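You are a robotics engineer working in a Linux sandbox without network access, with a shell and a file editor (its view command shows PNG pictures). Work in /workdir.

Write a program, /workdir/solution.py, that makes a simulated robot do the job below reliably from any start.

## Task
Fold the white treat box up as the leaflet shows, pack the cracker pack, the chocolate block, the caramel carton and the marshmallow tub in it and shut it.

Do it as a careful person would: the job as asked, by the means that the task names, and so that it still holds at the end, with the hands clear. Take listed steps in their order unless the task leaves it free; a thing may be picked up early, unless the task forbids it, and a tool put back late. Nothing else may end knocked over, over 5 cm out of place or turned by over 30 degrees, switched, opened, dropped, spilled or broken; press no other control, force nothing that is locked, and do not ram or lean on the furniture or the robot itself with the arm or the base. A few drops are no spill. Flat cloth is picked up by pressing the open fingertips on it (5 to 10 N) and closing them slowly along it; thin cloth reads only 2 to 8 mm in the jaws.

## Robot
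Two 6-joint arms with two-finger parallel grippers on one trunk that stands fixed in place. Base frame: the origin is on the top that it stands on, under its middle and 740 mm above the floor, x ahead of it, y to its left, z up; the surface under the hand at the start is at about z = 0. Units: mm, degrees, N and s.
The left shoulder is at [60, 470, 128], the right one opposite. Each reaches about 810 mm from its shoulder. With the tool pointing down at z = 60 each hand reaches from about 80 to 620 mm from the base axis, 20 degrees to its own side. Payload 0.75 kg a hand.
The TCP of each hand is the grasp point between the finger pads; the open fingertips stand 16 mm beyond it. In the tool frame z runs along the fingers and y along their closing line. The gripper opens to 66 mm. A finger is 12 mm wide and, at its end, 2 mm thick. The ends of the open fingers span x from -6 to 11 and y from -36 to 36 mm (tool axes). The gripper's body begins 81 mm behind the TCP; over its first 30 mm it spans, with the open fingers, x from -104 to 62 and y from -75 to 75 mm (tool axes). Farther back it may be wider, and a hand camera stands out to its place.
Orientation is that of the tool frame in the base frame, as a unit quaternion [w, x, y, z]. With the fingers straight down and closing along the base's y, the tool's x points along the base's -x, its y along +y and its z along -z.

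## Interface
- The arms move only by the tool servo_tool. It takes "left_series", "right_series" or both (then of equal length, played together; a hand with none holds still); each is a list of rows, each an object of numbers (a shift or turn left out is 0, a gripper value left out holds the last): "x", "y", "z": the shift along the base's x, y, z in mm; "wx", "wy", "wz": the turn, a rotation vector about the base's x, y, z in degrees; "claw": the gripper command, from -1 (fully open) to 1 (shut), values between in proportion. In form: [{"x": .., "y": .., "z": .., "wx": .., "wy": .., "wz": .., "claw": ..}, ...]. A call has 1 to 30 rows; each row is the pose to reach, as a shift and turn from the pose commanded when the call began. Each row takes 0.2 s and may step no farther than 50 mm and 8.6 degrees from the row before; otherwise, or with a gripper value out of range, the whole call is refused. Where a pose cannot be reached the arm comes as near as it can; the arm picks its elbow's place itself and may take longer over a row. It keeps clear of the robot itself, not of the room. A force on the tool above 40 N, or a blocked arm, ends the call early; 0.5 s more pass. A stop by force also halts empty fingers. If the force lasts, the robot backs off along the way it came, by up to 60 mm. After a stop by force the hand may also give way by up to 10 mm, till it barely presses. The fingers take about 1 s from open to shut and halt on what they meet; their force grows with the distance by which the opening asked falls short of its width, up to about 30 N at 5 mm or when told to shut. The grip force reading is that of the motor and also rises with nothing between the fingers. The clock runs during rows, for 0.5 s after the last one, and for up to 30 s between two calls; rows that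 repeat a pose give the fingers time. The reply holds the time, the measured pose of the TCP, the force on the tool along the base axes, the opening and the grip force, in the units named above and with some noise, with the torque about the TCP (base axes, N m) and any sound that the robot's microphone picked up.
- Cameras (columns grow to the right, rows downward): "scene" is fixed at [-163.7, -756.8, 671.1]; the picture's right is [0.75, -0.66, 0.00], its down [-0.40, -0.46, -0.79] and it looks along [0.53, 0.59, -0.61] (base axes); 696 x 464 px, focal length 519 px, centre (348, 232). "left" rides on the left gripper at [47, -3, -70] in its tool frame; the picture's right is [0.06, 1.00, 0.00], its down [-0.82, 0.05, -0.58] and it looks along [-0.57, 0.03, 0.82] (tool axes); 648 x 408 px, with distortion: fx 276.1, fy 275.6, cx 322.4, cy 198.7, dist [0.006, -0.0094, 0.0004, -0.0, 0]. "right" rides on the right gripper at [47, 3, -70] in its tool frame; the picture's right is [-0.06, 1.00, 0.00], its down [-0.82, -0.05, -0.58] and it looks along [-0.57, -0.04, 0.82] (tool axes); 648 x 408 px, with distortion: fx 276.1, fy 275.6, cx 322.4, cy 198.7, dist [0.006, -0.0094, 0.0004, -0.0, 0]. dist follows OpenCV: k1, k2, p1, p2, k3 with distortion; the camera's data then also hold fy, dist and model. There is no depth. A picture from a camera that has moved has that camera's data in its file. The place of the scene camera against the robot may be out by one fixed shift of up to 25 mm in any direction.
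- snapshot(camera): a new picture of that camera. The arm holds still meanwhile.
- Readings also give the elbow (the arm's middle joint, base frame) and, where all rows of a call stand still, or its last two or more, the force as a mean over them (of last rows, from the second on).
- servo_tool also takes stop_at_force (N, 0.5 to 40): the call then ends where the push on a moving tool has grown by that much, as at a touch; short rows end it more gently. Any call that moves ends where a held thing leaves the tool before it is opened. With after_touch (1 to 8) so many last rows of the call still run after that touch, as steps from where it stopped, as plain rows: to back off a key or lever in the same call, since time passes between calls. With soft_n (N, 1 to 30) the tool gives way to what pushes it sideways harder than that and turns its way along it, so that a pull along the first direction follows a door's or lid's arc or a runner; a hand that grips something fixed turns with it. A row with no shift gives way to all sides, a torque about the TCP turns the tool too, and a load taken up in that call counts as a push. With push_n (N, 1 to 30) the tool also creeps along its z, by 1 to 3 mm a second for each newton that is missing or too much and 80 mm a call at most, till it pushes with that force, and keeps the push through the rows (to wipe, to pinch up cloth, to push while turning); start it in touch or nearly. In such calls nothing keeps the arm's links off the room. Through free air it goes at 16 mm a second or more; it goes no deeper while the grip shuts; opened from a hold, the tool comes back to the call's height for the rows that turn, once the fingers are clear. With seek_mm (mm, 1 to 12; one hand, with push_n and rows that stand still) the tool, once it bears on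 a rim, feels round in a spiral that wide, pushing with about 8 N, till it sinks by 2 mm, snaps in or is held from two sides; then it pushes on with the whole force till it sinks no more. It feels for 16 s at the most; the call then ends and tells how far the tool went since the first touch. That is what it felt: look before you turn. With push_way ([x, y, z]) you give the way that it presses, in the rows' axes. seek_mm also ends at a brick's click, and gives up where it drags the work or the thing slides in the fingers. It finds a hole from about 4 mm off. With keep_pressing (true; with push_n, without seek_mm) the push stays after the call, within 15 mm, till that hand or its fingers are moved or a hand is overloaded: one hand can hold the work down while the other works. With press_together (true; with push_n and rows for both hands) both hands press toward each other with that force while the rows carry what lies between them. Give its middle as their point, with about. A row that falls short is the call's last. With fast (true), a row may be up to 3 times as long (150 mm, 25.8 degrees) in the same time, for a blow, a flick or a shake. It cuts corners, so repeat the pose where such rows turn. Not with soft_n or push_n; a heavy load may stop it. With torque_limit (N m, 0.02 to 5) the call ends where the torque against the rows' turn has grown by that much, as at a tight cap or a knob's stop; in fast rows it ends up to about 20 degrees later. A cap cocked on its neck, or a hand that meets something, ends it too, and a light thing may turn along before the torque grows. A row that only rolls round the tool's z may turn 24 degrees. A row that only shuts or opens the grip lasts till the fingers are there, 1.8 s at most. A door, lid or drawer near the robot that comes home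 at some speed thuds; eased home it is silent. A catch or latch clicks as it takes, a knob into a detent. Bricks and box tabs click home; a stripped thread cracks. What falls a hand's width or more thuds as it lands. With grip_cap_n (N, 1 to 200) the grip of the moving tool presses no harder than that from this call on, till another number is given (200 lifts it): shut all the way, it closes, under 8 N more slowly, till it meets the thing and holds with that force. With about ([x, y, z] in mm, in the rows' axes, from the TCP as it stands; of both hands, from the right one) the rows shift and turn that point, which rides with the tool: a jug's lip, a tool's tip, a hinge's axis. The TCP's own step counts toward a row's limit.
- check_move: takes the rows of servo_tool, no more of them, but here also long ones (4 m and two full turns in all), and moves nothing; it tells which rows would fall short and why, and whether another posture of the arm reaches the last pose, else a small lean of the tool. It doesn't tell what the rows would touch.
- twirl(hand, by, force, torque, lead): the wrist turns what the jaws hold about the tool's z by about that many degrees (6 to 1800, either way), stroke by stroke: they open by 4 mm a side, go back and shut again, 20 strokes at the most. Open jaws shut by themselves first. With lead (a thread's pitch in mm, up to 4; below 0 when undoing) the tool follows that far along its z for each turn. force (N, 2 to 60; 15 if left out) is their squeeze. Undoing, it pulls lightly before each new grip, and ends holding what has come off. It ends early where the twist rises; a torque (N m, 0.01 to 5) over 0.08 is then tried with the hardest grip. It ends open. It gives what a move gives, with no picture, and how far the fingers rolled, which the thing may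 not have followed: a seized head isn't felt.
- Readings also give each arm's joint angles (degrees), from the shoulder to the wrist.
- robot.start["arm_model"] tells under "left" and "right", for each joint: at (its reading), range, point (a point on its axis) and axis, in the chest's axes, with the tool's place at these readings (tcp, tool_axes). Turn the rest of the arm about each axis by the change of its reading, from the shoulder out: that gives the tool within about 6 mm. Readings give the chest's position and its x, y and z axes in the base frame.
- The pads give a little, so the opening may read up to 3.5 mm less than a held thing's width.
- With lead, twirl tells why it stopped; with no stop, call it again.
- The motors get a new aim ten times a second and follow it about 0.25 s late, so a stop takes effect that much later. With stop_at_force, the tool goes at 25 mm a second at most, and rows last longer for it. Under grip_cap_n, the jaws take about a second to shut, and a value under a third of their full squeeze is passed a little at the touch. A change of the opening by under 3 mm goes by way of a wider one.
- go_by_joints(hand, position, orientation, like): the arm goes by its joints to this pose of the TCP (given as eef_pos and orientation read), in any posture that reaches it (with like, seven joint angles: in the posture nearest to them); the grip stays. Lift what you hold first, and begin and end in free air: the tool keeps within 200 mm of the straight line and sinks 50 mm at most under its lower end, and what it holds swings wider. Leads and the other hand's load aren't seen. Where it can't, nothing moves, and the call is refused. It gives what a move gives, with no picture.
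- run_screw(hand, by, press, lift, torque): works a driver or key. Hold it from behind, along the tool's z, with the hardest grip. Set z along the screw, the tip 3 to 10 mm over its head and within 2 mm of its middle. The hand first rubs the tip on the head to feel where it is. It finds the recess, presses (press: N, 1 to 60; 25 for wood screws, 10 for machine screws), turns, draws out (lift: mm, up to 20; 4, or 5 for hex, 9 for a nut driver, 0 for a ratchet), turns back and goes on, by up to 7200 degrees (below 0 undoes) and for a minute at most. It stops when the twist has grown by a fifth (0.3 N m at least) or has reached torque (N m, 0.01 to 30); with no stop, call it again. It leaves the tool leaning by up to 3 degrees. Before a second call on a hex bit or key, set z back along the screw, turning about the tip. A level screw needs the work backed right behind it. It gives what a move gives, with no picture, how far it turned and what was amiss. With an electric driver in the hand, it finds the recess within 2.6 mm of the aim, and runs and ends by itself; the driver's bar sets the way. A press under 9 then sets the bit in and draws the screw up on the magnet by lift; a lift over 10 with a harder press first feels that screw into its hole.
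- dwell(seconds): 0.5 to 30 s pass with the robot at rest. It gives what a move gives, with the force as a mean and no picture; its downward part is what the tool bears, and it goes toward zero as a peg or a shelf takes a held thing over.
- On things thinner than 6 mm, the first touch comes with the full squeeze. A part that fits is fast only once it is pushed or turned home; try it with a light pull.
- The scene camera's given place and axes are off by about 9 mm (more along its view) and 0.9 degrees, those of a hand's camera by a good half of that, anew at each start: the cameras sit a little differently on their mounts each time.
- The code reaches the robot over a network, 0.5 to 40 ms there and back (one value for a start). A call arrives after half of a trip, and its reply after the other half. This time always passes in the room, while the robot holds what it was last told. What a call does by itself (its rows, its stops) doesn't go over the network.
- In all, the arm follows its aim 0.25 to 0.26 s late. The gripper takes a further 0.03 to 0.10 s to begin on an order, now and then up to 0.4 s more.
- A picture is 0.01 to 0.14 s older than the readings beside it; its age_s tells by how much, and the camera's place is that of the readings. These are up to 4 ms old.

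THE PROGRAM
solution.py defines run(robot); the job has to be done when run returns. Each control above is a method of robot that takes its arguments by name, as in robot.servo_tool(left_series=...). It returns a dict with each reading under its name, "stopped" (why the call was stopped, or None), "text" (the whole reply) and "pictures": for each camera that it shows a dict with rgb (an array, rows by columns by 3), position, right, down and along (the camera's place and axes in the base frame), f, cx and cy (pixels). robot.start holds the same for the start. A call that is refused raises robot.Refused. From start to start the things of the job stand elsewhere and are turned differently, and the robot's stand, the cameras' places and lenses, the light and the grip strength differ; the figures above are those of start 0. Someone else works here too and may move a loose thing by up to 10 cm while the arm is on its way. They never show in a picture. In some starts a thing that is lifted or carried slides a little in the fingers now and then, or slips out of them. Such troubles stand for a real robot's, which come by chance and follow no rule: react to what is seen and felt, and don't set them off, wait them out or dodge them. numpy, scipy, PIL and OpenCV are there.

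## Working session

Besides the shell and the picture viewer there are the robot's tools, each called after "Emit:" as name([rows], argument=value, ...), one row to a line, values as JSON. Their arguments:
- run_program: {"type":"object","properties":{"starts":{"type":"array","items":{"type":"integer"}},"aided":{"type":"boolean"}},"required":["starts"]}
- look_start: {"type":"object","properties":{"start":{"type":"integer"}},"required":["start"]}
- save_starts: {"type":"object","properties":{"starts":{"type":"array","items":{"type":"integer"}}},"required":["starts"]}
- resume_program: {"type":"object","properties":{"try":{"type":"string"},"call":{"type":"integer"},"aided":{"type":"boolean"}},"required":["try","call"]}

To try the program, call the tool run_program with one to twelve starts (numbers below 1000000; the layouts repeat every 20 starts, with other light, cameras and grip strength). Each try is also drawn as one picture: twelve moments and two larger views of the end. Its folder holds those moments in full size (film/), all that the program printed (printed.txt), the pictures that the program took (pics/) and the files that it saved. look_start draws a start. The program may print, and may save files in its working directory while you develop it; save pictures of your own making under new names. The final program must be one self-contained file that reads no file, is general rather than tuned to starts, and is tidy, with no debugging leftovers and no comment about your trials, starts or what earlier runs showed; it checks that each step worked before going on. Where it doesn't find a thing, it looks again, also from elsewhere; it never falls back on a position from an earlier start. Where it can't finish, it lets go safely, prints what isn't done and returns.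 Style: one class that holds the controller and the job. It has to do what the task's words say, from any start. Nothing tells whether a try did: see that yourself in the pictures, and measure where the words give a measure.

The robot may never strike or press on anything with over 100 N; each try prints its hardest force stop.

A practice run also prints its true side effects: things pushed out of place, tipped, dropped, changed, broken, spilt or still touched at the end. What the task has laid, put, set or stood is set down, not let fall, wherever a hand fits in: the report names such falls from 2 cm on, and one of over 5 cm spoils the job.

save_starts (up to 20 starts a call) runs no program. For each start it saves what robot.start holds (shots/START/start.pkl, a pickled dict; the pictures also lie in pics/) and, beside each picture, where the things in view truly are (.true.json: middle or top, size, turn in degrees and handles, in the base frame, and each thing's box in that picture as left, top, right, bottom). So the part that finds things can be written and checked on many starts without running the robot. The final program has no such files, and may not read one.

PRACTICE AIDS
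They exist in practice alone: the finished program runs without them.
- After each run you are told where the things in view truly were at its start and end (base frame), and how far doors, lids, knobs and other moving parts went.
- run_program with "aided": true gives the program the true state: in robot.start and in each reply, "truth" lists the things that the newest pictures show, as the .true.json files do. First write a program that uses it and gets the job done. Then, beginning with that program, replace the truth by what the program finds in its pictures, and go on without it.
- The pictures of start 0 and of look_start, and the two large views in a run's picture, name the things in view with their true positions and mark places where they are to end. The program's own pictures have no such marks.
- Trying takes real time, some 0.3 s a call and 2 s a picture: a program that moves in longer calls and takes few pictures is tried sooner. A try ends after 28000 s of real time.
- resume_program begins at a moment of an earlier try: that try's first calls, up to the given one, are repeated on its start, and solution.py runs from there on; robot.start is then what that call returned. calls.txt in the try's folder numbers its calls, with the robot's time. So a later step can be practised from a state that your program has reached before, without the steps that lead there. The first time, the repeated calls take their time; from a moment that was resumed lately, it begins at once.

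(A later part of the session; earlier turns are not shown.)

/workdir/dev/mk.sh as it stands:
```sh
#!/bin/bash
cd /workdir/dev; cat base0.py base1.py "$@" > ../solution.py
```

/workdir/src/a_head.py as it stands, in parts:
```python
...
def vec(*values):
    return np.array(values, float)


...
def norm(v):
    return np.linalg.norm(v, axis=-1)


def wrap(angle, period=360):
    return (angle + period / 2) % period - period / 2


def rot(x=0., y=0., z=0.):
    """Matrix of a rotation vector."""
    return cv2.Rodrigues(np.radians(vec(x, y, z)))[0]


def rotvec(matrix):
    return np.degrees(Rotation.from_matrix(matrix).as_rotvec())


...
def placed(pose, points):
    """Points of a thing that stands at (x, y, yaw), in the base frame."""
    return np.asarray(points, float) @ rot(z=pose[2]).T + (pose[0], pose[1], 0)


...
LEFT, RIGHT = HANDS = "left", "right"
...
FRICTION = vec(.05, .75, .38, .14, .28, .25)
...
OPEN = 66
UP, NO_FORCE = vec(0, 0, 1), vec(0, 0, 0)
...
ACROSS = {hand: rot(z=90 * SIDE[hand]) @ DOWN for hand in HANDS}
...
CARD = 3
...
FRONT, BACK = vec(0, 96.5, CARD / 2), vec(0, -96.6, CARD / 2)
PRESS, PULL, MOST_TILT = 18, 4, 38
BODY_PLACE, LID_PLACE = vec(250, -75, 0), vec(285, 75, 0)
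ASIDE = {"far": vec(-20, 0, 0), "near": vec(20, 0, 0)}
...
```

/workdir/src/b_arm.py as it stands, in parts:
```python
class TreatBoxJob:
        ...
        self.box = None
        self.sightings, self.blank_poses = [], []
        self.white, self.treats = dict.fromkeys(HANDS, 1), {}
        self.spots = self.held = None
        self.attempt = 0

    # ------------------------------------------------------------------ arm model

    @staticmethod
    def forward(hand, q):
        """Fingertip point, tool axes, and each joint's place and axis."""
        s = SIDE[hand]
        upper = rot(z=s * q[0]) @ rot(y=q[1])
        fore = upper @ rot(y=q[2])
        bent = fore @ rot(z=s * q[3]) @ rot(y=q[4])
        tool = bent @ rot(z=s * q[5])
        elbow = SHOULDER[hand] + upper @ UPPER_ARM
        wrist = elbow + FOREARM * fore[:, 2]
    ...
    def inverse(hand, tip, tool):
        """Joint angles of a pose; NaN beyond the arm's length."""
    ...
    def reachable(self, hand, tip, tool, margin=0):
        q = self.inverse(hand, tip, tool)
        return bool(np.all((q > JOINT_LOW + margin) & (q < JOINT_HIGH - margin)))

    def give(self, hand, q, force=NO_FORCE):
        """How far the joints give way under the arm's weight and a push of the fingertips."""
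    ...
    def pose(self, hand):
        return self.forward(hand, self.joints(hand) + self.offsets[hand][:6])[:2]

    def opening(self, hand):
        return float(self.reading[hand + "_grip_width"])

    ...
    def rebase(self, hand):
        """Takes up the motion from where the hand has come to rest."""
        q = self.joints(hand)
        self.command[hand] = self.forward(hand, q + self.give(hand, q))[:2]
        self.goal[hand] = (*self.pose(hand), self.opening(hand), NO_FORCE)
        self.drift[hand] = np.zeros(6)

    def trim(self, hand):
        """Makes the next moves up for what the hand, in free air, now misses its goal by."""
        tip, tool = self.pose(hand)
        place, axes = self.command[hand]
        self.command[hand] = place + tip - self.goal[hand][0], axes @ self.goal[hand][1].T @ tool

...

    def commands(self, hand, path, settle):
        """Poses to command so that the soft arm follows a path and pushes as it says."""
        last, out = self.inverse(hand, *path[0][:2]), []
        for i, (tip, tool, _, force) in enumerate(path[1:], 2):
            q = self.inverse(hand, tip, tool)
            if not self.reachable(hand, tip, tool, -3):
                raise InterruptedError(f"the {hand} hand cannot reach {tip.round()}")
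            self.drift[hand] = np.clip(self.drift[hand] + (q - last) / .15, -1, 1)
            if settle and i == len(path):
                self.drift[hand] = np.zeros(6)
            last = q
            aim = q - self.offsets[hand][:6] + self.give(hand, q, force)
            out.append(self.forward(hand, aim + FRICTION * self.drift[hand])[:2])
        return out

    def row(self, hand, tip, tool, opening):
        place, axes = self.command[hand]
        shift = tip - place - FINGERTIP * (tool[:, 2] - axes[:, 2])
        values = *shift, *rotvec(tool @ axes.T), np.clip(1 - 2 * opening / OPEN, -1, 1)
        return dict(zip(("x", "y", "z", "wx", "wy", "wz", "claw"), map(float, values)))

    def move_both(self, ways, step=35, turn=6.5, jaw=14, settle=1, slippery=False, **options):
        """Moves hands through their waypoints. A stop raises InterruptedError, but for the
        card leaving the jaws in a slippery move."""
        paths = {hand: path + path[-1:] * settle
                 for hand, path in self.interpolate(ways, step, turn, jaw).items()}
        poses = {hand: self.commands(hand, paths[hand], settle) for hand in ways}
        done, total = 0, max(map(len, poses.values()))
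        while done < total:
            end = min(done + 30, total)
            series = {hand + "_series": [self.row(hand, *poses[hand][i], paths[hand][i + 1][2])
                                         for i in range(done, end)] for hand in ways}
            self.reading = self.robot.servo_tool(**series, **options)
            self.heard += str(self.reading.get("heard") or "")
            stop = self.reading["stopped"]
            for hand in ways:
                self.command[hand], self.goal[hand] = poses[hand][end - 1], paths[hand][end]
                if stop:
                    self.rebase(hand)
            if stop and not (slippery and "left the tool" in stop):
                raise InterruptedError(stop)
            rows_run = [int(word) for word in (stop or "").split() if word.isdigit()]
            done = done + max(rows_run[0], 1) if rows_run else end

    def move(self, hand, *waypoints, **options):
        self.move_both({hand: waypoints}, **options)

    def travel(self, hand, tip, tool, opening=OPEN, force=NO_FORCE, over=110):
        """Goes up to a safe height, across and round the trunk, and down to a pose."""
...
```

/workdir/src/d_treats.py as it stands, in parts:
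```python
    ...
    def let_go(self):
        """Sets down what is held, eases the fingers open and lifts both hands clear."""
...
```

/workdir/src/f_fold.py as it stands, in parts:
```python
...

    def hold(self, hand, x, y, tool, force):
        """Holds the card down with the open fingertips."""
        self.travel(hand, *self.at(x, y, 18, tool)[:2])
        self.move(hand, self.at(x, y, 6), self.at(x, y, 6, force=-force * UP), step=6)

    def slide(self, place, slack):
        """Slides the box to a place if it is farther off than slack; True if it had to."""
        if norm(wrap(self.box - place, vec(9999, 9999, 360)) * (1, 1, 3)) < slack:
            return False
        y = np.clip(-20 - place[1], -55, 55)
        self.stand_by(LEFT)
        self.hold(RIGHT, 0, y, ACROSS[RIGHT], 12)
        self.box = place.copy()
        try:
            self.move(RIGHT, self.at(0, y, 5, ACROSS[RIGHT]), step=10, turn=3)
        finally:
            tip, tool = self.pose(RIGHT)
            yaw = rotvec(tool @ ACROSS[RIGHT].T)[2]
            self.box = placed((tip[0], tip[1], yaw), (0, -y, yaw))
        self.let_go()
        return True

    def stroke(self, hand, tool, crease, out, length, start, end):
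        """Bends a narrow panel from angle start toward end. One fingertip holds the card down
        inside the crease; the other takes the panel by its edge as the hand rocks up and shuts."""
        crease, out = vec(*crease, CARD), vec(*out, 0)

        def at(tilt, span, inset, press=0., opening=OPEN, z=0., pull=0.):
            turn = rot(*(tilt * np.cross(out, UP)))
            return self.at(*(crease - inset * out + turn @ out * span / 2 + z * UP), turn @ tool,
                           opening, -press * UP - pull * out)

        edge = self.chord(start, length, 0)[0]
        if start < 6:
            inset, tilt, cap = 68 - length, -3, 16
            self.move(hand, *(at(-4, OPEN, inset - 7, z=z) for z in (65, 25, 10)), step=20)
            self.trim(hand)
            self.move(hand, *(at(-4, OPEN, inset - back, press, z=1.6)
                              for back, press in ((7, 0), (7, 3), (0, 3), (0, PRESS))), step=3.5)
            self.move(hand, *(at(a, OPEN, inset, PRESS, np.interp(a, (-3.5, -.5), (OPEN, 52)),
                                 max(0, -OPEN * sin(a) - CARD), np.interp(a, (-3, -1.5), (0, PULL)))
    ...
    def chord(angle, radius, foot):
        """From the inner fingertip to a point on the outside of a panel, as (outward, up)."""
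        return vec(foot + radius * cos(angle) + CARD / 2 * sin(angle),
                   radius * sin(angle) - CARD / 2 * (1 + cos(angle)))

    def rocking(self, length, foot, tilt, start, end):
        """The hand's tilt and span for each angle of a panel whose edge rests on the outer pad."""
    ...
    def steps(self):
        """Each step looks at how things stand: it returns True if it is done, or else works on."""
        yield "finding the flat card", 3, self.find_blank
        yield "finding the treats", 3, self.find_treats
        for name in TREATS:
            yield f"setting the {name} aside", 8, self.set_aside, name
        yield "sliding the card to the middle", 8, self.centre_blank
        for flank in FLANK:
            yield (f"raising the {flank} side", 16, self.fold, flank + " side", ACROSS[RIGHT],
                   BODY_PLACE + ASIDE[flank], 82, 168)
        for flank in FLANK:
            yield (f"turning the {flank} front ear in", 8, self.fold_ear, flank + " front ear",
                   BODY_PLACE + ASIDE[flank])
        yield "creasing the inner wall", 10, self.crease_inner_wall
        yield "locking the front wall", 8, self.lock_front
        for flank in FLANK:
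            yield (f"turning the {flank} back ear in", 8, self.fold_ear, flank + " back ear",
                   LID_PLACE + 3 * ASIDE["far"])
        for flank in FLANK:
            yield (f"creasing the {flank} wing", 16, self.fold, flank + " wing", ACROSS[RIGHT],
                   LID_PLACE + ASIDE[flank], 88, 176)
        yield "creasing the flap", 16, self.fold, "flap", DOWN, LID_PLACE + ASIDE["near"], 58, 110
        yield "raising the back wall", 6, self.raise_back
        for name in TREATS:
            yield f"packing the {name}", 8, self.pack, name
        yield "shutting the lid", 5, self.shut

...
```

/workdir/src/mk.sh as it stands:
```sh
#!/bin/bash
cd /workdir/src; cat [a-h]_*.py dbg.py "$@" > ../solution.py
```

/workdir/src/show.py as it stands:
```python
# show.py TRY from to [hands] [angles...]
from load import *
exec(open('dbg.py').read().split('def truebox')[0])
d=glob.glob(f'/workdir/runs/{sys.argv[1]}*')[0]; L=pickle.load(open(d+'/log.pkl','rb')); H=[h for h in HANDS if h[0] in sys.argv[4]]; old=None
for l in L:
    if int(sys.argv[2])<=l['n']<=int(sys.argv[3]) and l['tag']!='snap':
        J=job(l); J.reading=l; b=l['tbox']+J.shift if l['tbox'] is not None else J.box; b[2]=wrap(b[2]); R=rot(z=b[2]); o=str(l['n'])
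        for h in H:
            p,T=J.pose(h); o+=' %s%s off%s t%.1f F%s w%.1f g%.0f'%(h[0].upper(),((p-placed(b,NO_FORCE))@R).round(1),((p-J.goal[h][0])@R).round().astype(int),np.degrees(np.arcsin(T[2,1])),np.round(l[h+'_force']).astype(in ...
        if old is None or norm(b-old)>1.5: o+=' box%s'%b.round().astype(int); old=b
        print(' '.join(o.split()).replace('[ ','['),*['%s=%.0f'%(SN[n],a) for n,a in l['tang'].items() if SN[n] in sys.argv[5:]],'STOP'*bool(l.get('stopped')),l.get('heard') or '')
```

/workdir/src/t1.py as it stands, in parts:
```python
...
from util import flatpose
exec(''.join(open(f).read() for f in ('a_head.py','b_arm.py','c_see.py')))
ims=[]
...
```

```bash
cd /workdir/src; python3 - <<'EOF'
import re
def sub(f,a,b,cnt=1):
    s=open(f).read(); assert a in s,(f,a); open(f,'w').write(s.replace(a,b,cnt))
def between(f,a,b,new):
    s=open(f).read(); i=s.index(a); j=s.index(b,i); open(f,'w').write(s[:i]+new+s[j:])
open('ed.py','w').write('''def sub(f,a,b,cnt=1):
    s=open(f).read(); assert a in s,(f,a); open(f,'w').write(s.replace(a,b,cnt))
def between(f,a,b,new):
    s=open(f).read(); i=s.index(a); j=s.index(b,i) if b else len(s); open(f,'w').write(s[:i]+new+s[j:])
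''')
between('b_arm.py','    def commands(','    def row(','''    def commands(self, hand, path, settle):
        """Poses to command so that the soft arm follows a path and pushes as it says."""
        last, out = self.inverse(hand, *path[0][:2]), [self.command[hand]]
        for i, (tip, tool, _, force) in enumerate(path[1:], 2):
            q = self.inverse(hand, tip, tool)
            if not self.reachable(hand, tip, tool, -3):
                raise InterruptedError(f"the {hand} hand cannot reach {tip.round()}")
            self.drift[hand] = np.clip(self.drift[hand] + (q - last) / .15, -1, 1)
            if settle and i == len(path):
                self.drift[hand] = np.zeros(6)
            last = q
            aim = q - self.offsets[hand][:6] + self.give(hand, q, force)
            tip, tool = self.forward(hand, aim + FRICTION * self.drift[hand])[:2]
            shift, turn = tip - out[-1][0], rotvec(tool @ out[-1][1].T)
            share = 1 / max(1, norm(shift) / 46, norm(turn) / 8)
            out.append((out[-1][0] + share * shift, rot(*(share * turn)) @ out[-1][1]))
        return out[1:]

''')
sub('b_arm.py','''                self.command[hand], self.goal[hand] = poses[hand][end - 1], paths[hand][end]
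                if stop:
                    self.rebase(hand)
''','''                self.command[hand], self.goal[hand] = poses[hand][end - 1], paths[hand][end]
                if (any(key.startswith(hand + " hand out of reach") for key in self.reading)
                        and norm(self.pose(hand)[0] - self.goal[hand][0]) > 18):
                    stop = f"the {hand} hand falls short"
            for hand in ways if stop else ():
                self.rebase(hand)
''')
between('f_fold.py','    def hold(','    @staticmethod\n    def chord','''    def hold(self, hand, x, y, tool, force):
        """Holds the card down with the open fingertips."""
        z = CARD + 6 * abs(tool[2, 0])
        self.travel(hand, *self.at(x, y, z + 25, tool)[:2])
        self.move(hand, self.at(x, y, z + 12), settle=3)
        self.trim(hand)
        self.move(hand, self.at(x, y, z), self.at(x, y, z, force=-force * UP), step=6)

    def slide(self, place, slack):
        """Slides the card toward a place if it lies farther off than slack; True if it had to."""
        start, change = self.box, wrap(place - self.box, vec(9999, 9999, 360))
        if norm(change * (1, 1, 3)) < slack:
            return False
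        spots = {LEFT: 45, RIGHT: -160} if start[1] > -130 else {LEFT: 170, RIGHT: -35}
        if start[1] < -220:
            spots, change = {RIGHT: 150}, change * (1, .75, .3)
        leans, ways = {LEFT: -30, RIGHT: 15}, {}
        for hand, y in spots.items():
            tool = rot(x=leans[hand]) @ ACROSS[hand]
            self.hold(hand, 0, y, tool, 9)
            tip = self.goal[hand][0]
            way = placed(start + change, (0, y, tip[2])) - tip
            ways[hand] = [(tip, None, None, 3 * way / max(norm(way), 10) - 9 * UP),
                          (tip + way, rot(z=start[2] + change[2]) @ tool)]
        try:
            self.move_both(ways, step=5, turn=2, settle=2)
        finally:
            gone, whole = np.sum([(norm(self.pose(hand)[0] - a[0]), norm(b[0] - a[0]))
                                  for hand, (a, b) in ways.items()], 0)
            self.box = start + change * min(1, gone / whole)
        self.let_go()
        return True

    def stroke(self, hand, tool, crease, out, length, start, end):
        """Bends a narrow panel from angle start toward end. One fingertip holds the card down
        inside the crease; the other takes the panel by its edge as the hand rocks up and shuts."""
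        crease, out = vec(*crease, CARD), vec(*out, 0)

        def at(tilt, span, inset, press=0., opening=OPEN, z=0., pull=0.):
            turn = rot(*(tilt * np.cross(out, UP)))
            return self.at(*(crease - inset * out + turn @ out * span / 2 + z * UP), turn @ tool,
                           opening, -press * UP - pull * out)

        edge = self.chord(start, length, 0)[0]
        if start < 6:
            inset, tilt = 71 - length, (-2, -1.3, -2.7)[self.attempt % 3]
            self.move(hand, *(at(-4, OPEN, inset - 10, z=z) for z in (65, 25, 10)), step=20, settle=3)
            self.trim(hand)
            self.move(hand, *(at(tilt - 2, OPEN, inset + deeper, press, z=1.6)
                              for deeper, press in ((-10, 0), (-10, 3), (3, 3), (0, PRESS))), step=3.5)
            self.move(hand, at(tilt, OPEN, inset, PRESS), at(tilt, OPEN, inset, PRESS, 56), jaw=1.5,
                      settle=0, grip_cap_n=SQUEEZE)
            inset -= (OPEN - self.opening(hand)) / 2
        else:
            inset, tilt = min(length + 7, OPEN - 1 - edge), -1.5
            self.move(hand, *(at(tilt, OPEN, inset - 6, z=z) for z in (60, 10)), step=20, settle=3)
            self.trim(hand)
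            self.move(hand, at(tilt, OPEN, inset, z=5), at(tilt, OPEN, inset),
                      at(tilt, OPEN, inset, PRESS), step=4)
            self.move(hand, at(tilt, inset + edge, inset, PRESS, inset + edge - 7, pull=PULL), jaw=3,
                      settle=2, grip_cap_n=SQUEEZE)
        foot = self.opening(hand) + 1 - edge
        path = self.rocking(length, foot, tilt, start, end if foot > length - 3 else min(end, 136))
        rows = [at(a, span, inset, PRESS, span - np.interp(angle - a, (70, 110), (8, 3)),
                   pull=np.interp(angle - a, (50, 80), (PULL, 0))) for angle, a, span in path]
        self.move(hand, *rows[:4], settle=0, slippery=True)
        if start < 6 and self.reading[hand + "_finger_force"] < 2:
            path = path[:4]
        else:
            self.move(hand, *rows[4:], rows[-1], settle=5, slippery=True)
        self.move(hand, *(at(a, span, inset, PRESS / 2, min(OPEN, span + 3)) for _, a, span in path[::-3]),
                  at(0, OPEN, inset, PRESS / 2), slippery=True, grip_cap_n=200)
        self.move(hand, at(0, OPEN, inset, z=3), at(0, OPEN, inset - 8, z=15), at(0, OPEN, 20, z=65),
                  step=15)

''')
sub('a_head.py','PRESS, PULL, MOST_TILT = 18, 4, 38','PRESS, PULL, SQUEEZE, MOST_TILT = 18, 4, 12, 38')
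sub('f_fold.py','BODY_PLACE + ASIDE[flank], 82, 168','BODY_PLACE + ASIDE[flank], 69, 136')
s=open('f_fold.py').read().replace('", 16, self.fold','", 25, self.fold'); open('f_fold.py','w').write(s)
EOF
cat x2.py; cat dry.py | head -50; ./mk.sh x2.py; cat ../runs/051_start203/out.txt | cut -c1-250
```

```text
CHEAT=1
def experiment(j): j.play()
# kinematic dry run: dry.py layout [try call]
import sys,pickle,json,glob,numpy as np,os
sys.path.insert(0,'/workdir'); sys.path.insert(0,'/workdir/dev'); os.makedirs('/workdir/tmp/'+sys.argv[1],exist_ok=True); os.chdir('/workdir/tmp/'+sys.argv[1])
import solution as S, base0 as K, geo
from scipy.spatial import cKDTree
class R:
    Refused=KeyError
    def __init__(s,st):
        s.start=pickle.load(open(f'/workdir/shots/{st}/start.pkl','rb')); s.start['truth']=sum([json.load(open(f))['things'] for f in glob.glob(f'/workdir/shots/{st}/pics/*.true.json')],[]); s.n=0; pics=s.start['pictures']; s.st=st
        if len(sys.argv)>2: s.start=[l for l in pickle.load(open(glob.glob(f'/workdir/runs/{sys.argv[2]}*/log.pkl')[0],'rb')) if l['n']<=int(sys.argv[3]) and 'left_eef_pos' in l][-1]; s.n=int(sys.argv[3])
        s.p={h:(np.array(s.start[h+'_eef_pos']),K.q2R(s.start[h+'_orientation'])) for h in K.SH}; s.q={h:np.delete(s.start[h+'_joint angles'],2) for h in K.SH}; s.cur=dict(s.start); s.cur['pictures']=pics
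        s.p={h:K.fk(h,q+K.SAG*K.grav(h,q)) for h,q in s.q.items()}
    def servo_tool(s,**k):
        s.n+=1; p0=dict(s.p); N=max(len(k.get(h+'_series',[])) for h in K.SH); m=dict(gap=99,z=99,leaf=99,pole=99,dq=0,q4=99)
        for i in range(N):
            for h in K.SH:
                if h+'_series' not in k: continue
                r=k[h+'_series'][i]; n=(p0[h][0]+[r[c] for c in 'xyz'],K.rv([r['w'+c] for c in 'xyz'])@p0[h][1])
                assert np.linalg.norm(n[0]-s.p[h][0])<50 and np.linalg.norm(K.vr(n[1]@s.p[h][1].T))<8.6,(s.n,i)
                s.p[h]=n; q=K.ik(h,*n,s.q[h]); m['dq']=max(m['dq'],abs(q-s.q[h]).max()); m['q4']=min(m['q4'],abs(q[4])); s.q[h]=q; n=K.fk(h,q-K.SAG*K.grav(h,q))
                s.cur[h+'_eef_pos']=n[0]; s.cur[h+'_orientation']=K.Rot.from_matrix(n[1]).as_quat()[[3,0,1,2]]; s.cur[h+'_grip_width']=min(66,(1-r['claw'])*33+9)
            B={h:(geo.BODY+[0,0,16])@s.p[h][1].T+s.p[h][0] for h in K.SH}; a=np.vstack(list(B.values()))
            m['gap']=min(m['gap'],cKDTree(B['left']).query(B['right'],distance_upper_bound=99)[0].min()); m['z']=min(m['z'],a[:,2].min()); m['leaf']=min(m['leaf'],s.leaf(np.vstack([a]+[(geo.fingers(66)+[0,0,16])@s.p[h][1].T+s.p[h][0] for h in K.SH]))); m['pole']=min(m['pole'],np.hypot(a[:,0]+.3*a[:,2],a[:,1]).min()-30)
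        bad={k:round(v) for k,v in m.items() if (v>dict(xmax=425,dq=22)[k] if k in('xmax','dq') else v<15)}
        for k,v in bad.items(): key=(S.CUR.title.replace(' the',''),k); BAD[key]=(max if k=='dq' else min)(BAD.get(key,v),v)
        return dict(s.cur)
    def leaf(s,a):
        t=[t for t in s.start['truth'] if t['name']=='box leaflet']
        if not t: return 99
        p=(a-[*t[0]['centre'][:2],0])@S.rot(z=t[0]['yaw']+90); return np.max([(-96.5+.73*p[:,2]-p[:,0])*.8,abs(p[:,1])-210,p[:,2]-265],0).min()
    def snapshot(s,camera): s.n+=1; return dict(s.cur)
    def dwell(s,seconds): s.n+=1; return dict(s.cur)
exec(open('/workdir/dev/base1.py').read().split('TIP=')[0],vars(K))
S.Dev.spot_blank=lambda s,v:s.robot.box
S.Dev.calibrate_on=lambda s,v,d:True
if os.path.exists('/workdir/src/dryfix.py'): exec(open('/workdir/src/dryfix.py').read())
for st in (range(int(sys.argv[1][3]),20,2) if sys.argv[1][:3]=='all' else [int(sys.argv[1])]):
    BAD={}; S.FULL=st in(1,3) or len(sys.argv[1])<3; S.run(R(st)); print(st,*['%s:%s=%d;'%(*k,v) for k,v in BAD.items()]); o=open('out.txt').read()
    if 'Error' in o or '!' in o or 'DONE' not in o: print(st,*[l[:230] for l in o.split('\n') if '!' in l],o[-400:] if 'Error' in o else '',sep='\n')
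print('dry done')
53 cal True [8, 8] box [ 246.9 -322.1  -11.9] shift [ 0.3 -0.7 -0.2] res 0.43
0 # finding flat card  survey
53 # finding treats  survey
87 # setting marshmallow tub  carry l[230.  22.]>[ 56. 266.]
104 # setting cracker pack  carry l[128.  -3.]>[512. 170.]
121 # setting caramel carton  carry l[ 76. 104.]>[524. 278.]
146 # setting chocolate block  carry l[405.  72.]>[596. 338.]
174 ! stopped in row 4 (right hand):  at 40 N   
185 ! stopped in row 3 (right hand):  at 40 N   
196 ! stopped in row 4 (right hand):  at 40 N   
207 ! stopped in row 5 (right hand):  at 40 N   
218 ! stopped in row 7 (right hand):  at 40 N   
229 ! stopped in row 6 (right hand):  at 40 N   
240 ! stopped in row 5 (right hand):  at 40 N   
251 ! stopped in row 4 (right hand):  at 40 N   
163 # sliding card to  | !174 stopped in row 4 (right hand): the force on the to | !185 stopped in row 3 (right hand): the force on the to | !196 stopped in row 4 (right hand): the force on the to | !207 stopped in row 5 (right hand): the force on th
253 FAILED
```

```bash
cd /workdir/src; (timeout 500 python3 dry.py all0 > /tmp/d0.txt 2>&1 &  timeout 500 python3 dry.py all1 > /tmp/d1.txt 2>&1; wait); cat /tmp/d0.txt /tmp/d1.txt | cut -c1-300
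```

```text
0 sliding card to middle:gap=1;
2 sliding card to middle:gap=1;
4 sliding card to middle:gap=0;
6 sliding card to middle:gap=1;
8 sliding card to middle:gap=1;
10 sliding card to middle:gap=1;
12 sliding card to middle:gap=1;
14 sliding card to middle:gap=1;
16 sliding card to middle:gap=1;
18 sliding card to middle:gap=1;
dry done
1 sliding card to middle:gap=1; raising far side:z=14; turning far front ear in:leaf=6; turning near front ear in:gap=13; turning far back ear in:gap=9; turning near back ear in:pole=15; turning near back ear in:gap=13;
3 sliding card to middle:gap=1; raising far side:z=14; turning near front ear in:gap=13; turning far back ear in:gap=9; turning near back ear in:pole=15; turning near back ear in:gap=13;
5 sliding card to middle:gap=1;
7 sliding card to middle:gap=1;
9 setting marshmallow tub aside:leaf=15; sliding card to middle:gap=1;
11 sliding card to middle:gap=0;
13 sliding card to middle:gap=1;
15 sliding card to middle:gap=1;
17 sliding card to middle:gap=1;
19 sliding card to middle:gap=1;
dry done
```

```bash
cd /workdir/src; python3 - <<'EOF'
from ed import *
sub('f_fold.py','spots = {LEFT: 45, RIGHT: -160} if start[1] > -130 else {LEFT: 170, RIGHT: -35}','spots = {RIGHT: -160, LEFT: 45} if start[1] > -130 else {RIGHT: -35, LEFT: 170}')
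EOF
./mk.sh x2.py; (timeout 500 python3 dry.py all0 > /tmp/d0.txt 2>&1 &  timeout 500 python3 dry.py all1 > /tmp/d1.txt 2>&1; wait); cat /tmp/d0.txt /tmp/d1.txt | cut -c1-300 | grep ' '
```

```text
dry done
1 raising far side:z=14; turning far front ear in:leaf=6; turning near front ear in:gap=13; turning near back ear in:pole=15; turning near back ear in:gap=13;
3 raising far side:z=14; turning near front ear in:gap=13; turning near back ear in:pole=15; turning near back ear in:gap=13;
9 setting marshmallow tub aside:leaf=15;
dry done
```

Emit:
run_program(starts=[203,211], aided=true)

```text
start 203: the program ran to its end; ended at 1319 s after 678 calls; force stops 7, the hardest at 40 N; side effects: none; picture: runs/054_start203/film.png
truly, at the start (base frame, mm): white treat box middle [247.0, -321.0, 2.0], turned 168.0 degrees; cracker pack middle [125.0, -3.0, 15.0], turned 34.0 degrees; white treat box inside top [246.0, -323.0, 3.0], turned 168.0 degrees; chocolate block middle [401.0, 74.0, 10.0], turned -84.0 degrees; caramel carton middle [72.0, 103.0, 15.0], turned 107.0 degrees; marshmallow tub middle [228.0, 22.0, 18.0], turned -22.0 degrees; small coconut middle [410.0, 431.0, 21.0], turned -90.0 degrees; small coconut middle [410.0, 379.0, 21.0], turned -90.0 degrees; large trunk ring middle [325.0, 480.0, 8.0], turned -90.0 degrees; coconut holder middle [410.0, 405.0, 7.0], turned -90.0 degrees; white treat box left side middle [360.0, -345.0, 2.0], turned to 0.0 degrees (shut 90.0, open 0.0); box leaflet middle [530.0, -341.0, 133.0], turned -93.0 degrees; large trunk ring middle [325.0, 395.0, 8.0], turned -90.0 degrees; palm leaflet middle [547.0, 620.0, 133.0], turned -90.0 degrees; top shoot middle [410.0, 327.0, 29.0],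 turned -90.0 degrees; white treat box left front ear middle [384.0, -225.0, 2.0], turned to -0.0 degrees (shut 90.0, open 0.0)
truly, at the end (base frame, mm): white treat box middle [248.0, -76.0, 2.0], turned 176.0 degrees; cracker pack middle [508.0, 172.0, 15.0], turned 124.0 degrees; white treat box inside top [248.0, -78.0, 3.0], turned 176.0 degrees; chocolate block middle [590.0, 341.0, 10.0], turned -54.0 degrees; caramel carton middle [518.0, 282.0, 15.0], turned 107.0 degrees; marshmallow tub middle [50.0, 265.0, 18.0], turned -23.0 degrees; white treat box inner wall middle [257.0, 37.0, 11.0], turned to 25.7 degrees (shut 90.0, open 0.0); white treat box right front ear middle [182.0, 19.0, 35.0], turned to 96.9 degrees (shut 90.0, open 0.0); white treat box wall top middle [259.0, 63.0, 17.0], turned to 151.8 degrees (shut 90.0, open 0.0); white treat box front wall middle [257.0, 43.0, 9.0], turned to 17.9 degrees (shut 90.0, open 0.0); white treat box left front ear middle [328.0, 7.0, 34.0], turned to 99.4 degrees (shut 90.0, open 0.0); white treat box back wall middle [239.0, -196.0, 2.0], turned to -0.0 degrees (shut 90.0, open 0.0); white treat box right side middle [148.0, -68.0, 24.0], turned to 68.5 degrees (shut 90.0, open 0.0); white treat box left side middle [348.0, -83.0, 24.0], turned to 69.3 degrees (shut 90.0, open 0.0); white treat box right back ear middle [139.0, -188.0, 24.0], turned to -0.7 degrees (shut 90.0, open 0.0); white treat box left back ear middle [339.0, -203.0, 24.0], turned to -0.5 degrees (shut 90.0, open 0.0)
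truly, parts that move: white treat box left side turns from 90 (shut) to 0 (open) degrees: 0 at the start, 0 to 138.3 on the way, 69.3 at the end; white treat box left front ear turns from 90 (shut) to 0 (open) degrees: -0 at the start, -3.9 to 172 on the way, 99.4 at the end; white treat box back wall turns from 90 (shut) to 0 (open) degrees: -0 at the start, -0.1 to 0.3 on the way, -0 at the end; white treat box right side turns from 90 (shut) to 0 (open) degrees: 0 at the start, 0 to 126.2 on the way, 68.5 at the end; white treat box front wall turns from 90 (shut) to 0 (open) degrees: -0 at the start, -0.2 to 105.3 on the way, 17.9 at the end; white treat box right back ear turns from 90 (shut) to 0 (open) degrees: 0 at the start, -0.9 to 0.8 on the way, -0.7 at the end; white treat box right front ear turns from 90 (shut) to 0 (open) degrees: -0 at the start, -0.8 to 172 on the way, 96.9 at the end; white treat box wall top turns from 90 (shut) to 0 (open) degrees: -0 at the start, -0.2 to 154.1 on the way, 151.8 at the end

start 211: the program ran to its end; ended at 342 s after 171 calls; force stops 0; side effects: none; picture: runs/054_start211/film.png
truly, at the start (base frame, mm): white treat box middle [294.0, -83.0, 2.0], turned 167.0 degrees; cracker pack middle [224.0, 207.0, 15.0], turned -122.0 degrees; white treat box inside top [293.0, -85.0, 3.0], turned 167.0 degrees; chocolate block middle [102.0, 249.0, 10.0], turned -54.0 degrees; caramel carton middle [70.0, 122.0, 15.0], turned 176.0 degrees; marshmallow tub middle [399.0, 230.0, 18.0], turned 164.0 degrees; white treat box front wall middle [321.0, 35.0, 2.0], turned to -0.0 degrees (shut 90.0, open 0.0); white treat box left front ear middle [434.0, 10.0, 2.0], turned to -0.0 degrees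 (shut 90.0, open 0.0); white treat box left side middle [406.0, -109.0, 2.0], turned to 0.0 degrees (shut 90.0, open 0.0); white treat box wall top middle [327.0, 61.0, 2.0], turned to -0.0 degrees (shut 90.0, open 0.0); white treat box inner wall middle [333.0, 87.0, 2.0], turned to 0.0 degrees (shut 90.0, open 0.0); box leaflet middle [587.0, -61.0, 133.0], turned -89.0 degrees; top shoot middle [460.0, 477.0, 29.0], turned -90.0 degrees; white treat box right front ear middle [209.0, 62.0, 2.0], turned to -0.0 degrees (shut 90.0, open 0.0); coconut collar middle [350.0, 440.0, 15.0], turned -90.0 degrees; white treat box right side middle [181.0, -57.0, 2.0], turned to 0.0 degrees (shut 90.0, open 0.0)
truly, at the end (base frame, mm): white treat box middle [294.0, -83.0, 2.0], turned 167.0 degrees; cracker pack middle [224.0, 207.0, 15.0], turned -122.0 degrees; white treat box inside top [293.0, -85.0, 3.0], turned 167.0 degrees; chocolate block middle [102.0, 249.0, 10.0], turned -54.0 degrees; caramel carton middle [70.0, 122.0, 15.0], turned 176.0 degrees; marshmallow tub middle [399.0, 230.0, 18.0], turned 164.0 degrees; white treat box right front ear middle [209.0, 62.0, 2.0], turned to -0.0 degrees (shut 90.0, open 0.0); white treat box inner wall middle [333.0, 87.0, 2.0], turned to 0.0 degrees (shut 90.0, open 0.0); white treat box wall top middle [327.0, 61.0, 2.0], turned to -0.0 degrees (shut 90.0, open 0.0); white treat box lid middle [241.0, -313.0, 2.0], turned to 0.0 degrees (shut 90.0, open 0.0); palm crown middle [230.0, 440.0, 13.0], turned -90.0 degrees; white treat box front wall middle [321.0, 35.0, 2.0], turned to -0.0 degrees (shut 90.0, open 0.0); white treat box left lid wing middle [343.0, -340.0, 2.0], turned to 0.0 degrees (shut 90.0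, open 0.0); white treat box lid flap middle [216.0, -422.0, 2.0], turned to 0.0 degrees (shut 90.0, open 0.0); coconut collar middle [350.0, 440.0, 15.0], turned -90.0 degrees; white treat box right lid wing middle [137.0, -293.0, 2.0], turned to 0.0 degrees (shut 90.0, open 0.0)
truly, parts that move: white treat box front wall turns from 90 (shut) to 0 (open) degrees: -0 at the start, -0 to -0 on the way, -0 at the end; white treat box left front ear turns from 90 (shut) to 0 (open) degrees: -0 at the start, -0 to -0 on the way, -0 at the end; white treat box left side turns from 90 (shut) to 0 (open) degrees: 0 at the start, 0 to 0 on the way, 0 at the end; white treat box wall top turns from 90 (shut) to 0 (open) degrees: -0 at the start, -0 to -0 on the way, -0 at the end; white treat box inner wall turns from 90 (shut) to 0 (open) degrees: 0 at the start, 0 to 0 on the way, 0 at the end; white treat box right front ear turns from 90 (shut) to 0 (open) degrees: -0 at the start, -0 to -0 on the way, -0 at the end; white treat box right side turns from 90 (shut) to 0 (open) degrees: 0 at the start, 0 to 0 on the way, 0 at the end; white treat box lid turns from 90 (shut) to 0 (open) degrees: 0 at the start, 0 to 0 on the way, 0 at the end
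```

```bash
cd /workdir/src; cut -c1-600 ../runs/054_start203/out.txt; cut -c1-400 ../runs/054_start211/out.txt
```

```text
53 cal True [8, 8] box [ 247.1 -322.   -11.9] shift [ 0.5 -0.6 -0.2] res 0.50
0 # finding flat card  survey
53 # finding treats  survey
86 # setting marshmallow tub  carry l[230.  22.]>[ 56. 266.]
103 # setting cracker pack  carry l[128.  -3.]>[512. 170.]
120 # setting caramel carton  carry l[ 77. 104.]>[524. 278.]
145 # setting chocolate block  carry l[405.  73.]>[596. 338.]
230 cal True [7, 7] box [255.  -77.8  -0.8] shift [ 1.8 -1.  -0.4] res 0.62
162 # sliding card to  | slide | slide |
230 # raising far side  | slide | | |LS=16 |LS=30 |LS=67 slide | |LS=75
392 ! stopped in row 21 (right hand):  at 40 N (the read  RS=64
405 ! stopped in row 23 (right hand): the held thing left the tool; the commanded pose is now   RS=126
406 ! stopped in row 3 (right hand): the held thing left the tool; the commanded pose is now t  
338 # raising near side  | slide | | |RS=20 !392 stopped in row 21 (right hand): the force on the t |RS=35 |RS=70
414 # turning far front  | slide | |LFE=92
469 ! stopped in row 24 (left hand): the held thing left the tool; the commanded pose is now t  RS=83 RFE=172
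457 # turning near front  | |RS=69 RFE=95
481 # creasing inner wall  | |IW=14
545 ! stopped in row 5 (left hand):  at 40 N n  LS=81 RS=77 LFE=125 RFE=133 FW=55 WT=102 IW=11
565 ! stopped in row 5 (left hand):  at 40 N n  LS=88 RS=79 LFE=102 RFE=113 FW=37 WT=107
586 ! stopped in row 4 (left hand):  at 40 N n  LS=86 LFE=103 RFE=106 FW=34 WT=107
606 ! stopped in row 5 (left hand):  at 40 N n  LS=86 RS=79 LFE=111 RFE=117 FW=41 WT=106
626 ! stopped in row 5 (left hand):  at 40 N n  LS=86 RS=78 LFE=116 RFE=120 FW=40 WT=106
647 ! stopped in row 3 (left hand):  at 40 N n  LFE=115 RFE=109 FW=29 WT=114 IW=21
500 # locking front wall  | |LS=66 RS=62 LFE=97 RFE=98 FW=59 WT=76 IW=17 !545 stopped in row 5 (left hand): the force on the too |LS=76 RS=70 LFE=97 RFE=97 FW=48 WT=76 IW=15 !565 stopped in row 5 (left hand): the force on the too |LS=76 RS=70 LFE=96 RFE=97 FW=46 WT=76 !586 stopped in row 4 (left hand): the force on the too |LS=76 LFE=96 RFE=97 FW=46 WT=76 !606 stopped in row 5 (left hand): the force on the too |LS=76 RS=70 LFE=97 RFE=97 FW=46 WT=76 !626 stopped in row 5 (left hand): the force on the too |LS=76 RS=70 LFE=97 RFE=97 FW=46 WT=76 IW=17 !647 stopped in row 3 (left hand): the force o
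678 FAILED
53 cal True [9, 9] box [294.6 -86.5 -13.6] shift [ 0.8 -3.3 -0.7] res 0.30
0 # finding flat card  survey
53 # finding treats  survey
85 # setting marshmallow tub 
91 # setting cracker pack  carry l[229. 206.]>[ 20. 290.] !101 the left hand cannot reach [236. 220.  86.] carry l[229. 206.]>[ 20. 290.] !111 the left hand cannot reach [236. 220.  86.] carry l[229. 206.]>[ 20. 290.] !121 the left hand cannot reach [236. 220.  86.] carry l[229. 207.]>[ 20. 290.] !131 the left hand cannot reach [236. 221.  86.] carry l[228. 205.]>[ 20. 290.] !141 the left hand can
171 FAILED
```

```bash
cd /workdir/src; python3 show.py 054_start203 506 532 l LS RS LFE RFE FW WT IW; cat ../runs/047*/out.txt | cut -c1-200 | head -40
```

```text
507 L[1.2 199.3 121.3] off[1 -1 1] t-38.3 F[1 -3 2] w64.8 g0 box[248 -80 -4] LS=75 RS=69 LFE=92 RFE=94 FW=-0 WT=1 IW=14  
508 L[0.8 199.1 121.5] off[1 -1 1] t-38.5 F[0 0 1] w64.8 g0 LS=75 RS=69 LFE=92 RFE=94 FW=-0 WT=1 IW=14  
509 L[0.8 199.1 121.4] off[1 -1 1] t-38.5 F[0 0 0] w64.8 g0 LS=75 RS=69 LFE=92 RFE=94 FW=-0 WT=1 IW=14  
510 L[0.7 199. 121.4] off[1 -1 1] t-38.5 F[-1 0 0] w64.8 g0 LS=75 RS=69 LFE=92 RFE=94 FW=0 WT=1 IW=14  
511 L[2.5 180.2 36.1] off[3 -2 2] t-38.2 F[2 -1 2] w64.8 g0 LS=75 RS=69 LFE=92 RFE=94 FW=0 WT=1 IW=14  
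512 L[-0.7 74.2 104.2] off[-1 1 -1] t-38.2 F[-5 10 0] w65.1 g0 LS=75 RS=69 LFE=92 RFE=94 FW=77 WT=9 IW=26  
513 L[-3.3 163.2 108.1] off[-3 2 -3] t-29.7 F[-2 2 -4] w64.8 g0 LS=75 RS=69 LFE=92 RFE=94 FW=35 WT=2 IW=16  
514 L[-1.5 152. 49.1] off[-1 5 -1] t-33.0 F[-2 3 0] w6.3 g0 LS=75 RS=69 LFE=92 RFE=94 FW=47 WT=3 IW=17  
515 L[-1.7 101.9 64.9] off[-1 1 -2] t-33.2 F[-6 10 -1] w15.0 g0 LS=75 RS=69 LFE=92 RFE=94 FW=90 WT=4 IW=18  
516 L[-1.8 90.2 55.2] off[-2 -4 -3] t-29.5 F[-2 6 9] w30.9 g3 LS=70 RS=67 LFE=136 RFE=129 FW=101 WT=14 IW=32  
517 L[-1.8 87.1 48.9] off[-2 -4 -1] t-22.8 F[-2 4 15] w38.1 g4 LS=68 RS=67 LFE=145 RFE=142 FW=105 WT=31 IW=35  
518 L[-1.8 86.9 50.5] off[-2 -3 10] t-15.1 F[-9 12 27] w37.8 g4 LS=67 RS=68 LFE=145 RFE=144 FW=105 WT=36 IW=30  
519 L[-2.4 84.9 28.3] off[-2 -2 0] t-4.2 F[-3 2 11] w31.2 g3 LS=67 RS=66 LFE=171 RFE=171 FW=102 WT=109 IW=25  
520 L[-3.1 86.7 20.4] off[-3 -1 6] t-0.4 F[1 -3 28] w23.1 g18 LS=67 RS=65 LFE=167 RFE=166 FW=90 WT=122 IW=27  
521 L[-3.2 88.9 20.1] off[-3 -3 12] t-1.6 F[1 -4 19] w21.6 g24 LS=67 RS=63 LFE=165 RFE=164 FW=86 WT=126 IW=27  
522 L[-3.3 89.3 20.3] off[-3 2 4] t0.0 F[0 2 7] w21.9 g10 LS=67 RS=63 LFE=165 RFE=164 FW=86 WT=127 IW=26  
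523 L[-3.1 90.3 20.3] off[-3 0 2] t-0.5 F[-3 2 1] w21.0 g25 LS=67 RS=63 LFE=164 RFE=163 FW=84 WT=128 IW=26  
524 L[-3.1 90.4 20.3] off[-3 -2 2] t-0.5 F[-1 2 -5] w21.0 g25 LS=67 RS=63 LFE=164 RFE=163 FW=84 WT=129 IW=26  
525 L[-3. 90.5 20.2] off[-3 -2 6] t-0.8 F[-3 3 16] w20.7 g25 LS=67 RS=63 LFE=164 RFE=163 FW=84 WT=129 IW=26  
526 L[-2.2 91.2 17.8] off[-2 -1 4] t-0.5 F[0 0 2] w32.1 g1 LS=67 RS=63 LFE=161 RFE=160 FW=76 WT=127 IW=25  
527 L[-2.5 95.2 95.2] off[-2 3 -5] t0.3 F[-2 3 -3] w31.2 g0 LS=66 RS=62 LFE=97 RFE=99 FW=59 WT=76 IW=17  
528 L[-2.4 94.3 95.8] off[-2 2 -4] t0.1 F[-3 4 -4] w31.2 g0 LS=66 RS=62 LFE=97 RFE=99 FW=59 WT=76 IW=17  
529 L[-2.3 94.4 96.3] off[-2 2 -4] t0.0 F[-1 2 -3] w31.2 g0 LS=66 RS=62 LFE=97 RFE=98 FW=59 WT=76 IW=17  
530 L[-2.1 94. 96.9] off[-2 1 -3] t-0.1 F[0 2 -2] w31.2 g0 LS=66 RS=62 LFE=97 RFE=98 FW=59 WT=76 IW=17  
531 L[53. 171.4 173.6] off[-2 2 -1] t-0.2 F[-5 7 -5] w66.0 g0 LS=66 RS=62 LFE=97 RFE=98 FW=59 WT=76 IW=17  
321 R [-3.4 -1. 81.9] off [ -3.3 1.6 -10. ] F[ 7 12 0] w4.4 g0 | box [281, 114, 2] -178 t0 LS=89 RS=89 WT=83 IW=96 RBE=90 BW=90 LID=72 LW=93 RW=90 FL=72  
323 L [ 0.5 66.9 105.3] off [ 0.5 -0.3 -2.6] F[ 3 -6 0] w53.3 g0 | box [281, 114, 2] -178 t0   
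324 R [ -1.5 -104.3 33.5] off [-2. -1.1 -1.5] F[-4 -6 1] w66.0 g0 | box [280, 113, 2] -178 t0 LBE=90 BW=88  
325 L [-0.8 67.3 94.5] off [-1.4 -1.1 -2.2] F[ 3 -2 3] w50.1 g0 R [ -2.1 -102.3 35.3] off [-2.7 0.8 0.3] F[-4 -6 0] w66.0 g0 | box [280, 113, 2] -178 t0 FL=75  
326 L [-0.1 64.2 92.9] off [-1. -1.2 -2. ] F[1 0 1] w45.0 g0 R [ -2.8 -100.4 37.3] off [-2.6 2.7 2.3] F[-3 -6 0] w66.0 g0 | box [280, 113, 2] -178 t0 BW=90 FL=91  
327 L [-0.5 57.8 96. ] off [-1.6 -3.2 2. ] F[0 2 2] w39.9 g1 R [ -4.4 -100.7 37.7] off [-2.8 3.4 2.7] F[-3 -8 -1] w66.0 g0 | box [281, 114, 2] -177 t0 FL=110  
328 snap left box [281, 114, 2] -177 t0 FW=89
329 L [-0.7 63.7 69.8] off [ 0.1 -2.5 1.1] F[ 2 -1 -1] w39.9 g1 | box [283, 114, 1] -177 t0 LID=80  
330 snap left box [283, 114, 2] -177 t0 
331 L [-0.1 77.2 50.8] off [-0.9 1.1 -2.5] F[-1 2 7] w59.1 g0 R [ -6.5 -115.1 33. ] off [-0.1 -0.3 -2. ] F[ 2 2 -2] w66.0 g0 | box [283, 121, 2] -176 t0 LID=93 FL=87  
332 L [ -0.7 76.8 147.4] off [-0.9 0. -4.4] F[ 0 -1 -4] w59.7 g0 R [ -6.8 -154.9 55.2] off [ 0.8 1.6 -4.8] F[ 3 5 -3] w66.0 g0 | box [283, 120, 2] -176 t0   
337 snap left box [283, 120, 2] -176 t0 
```

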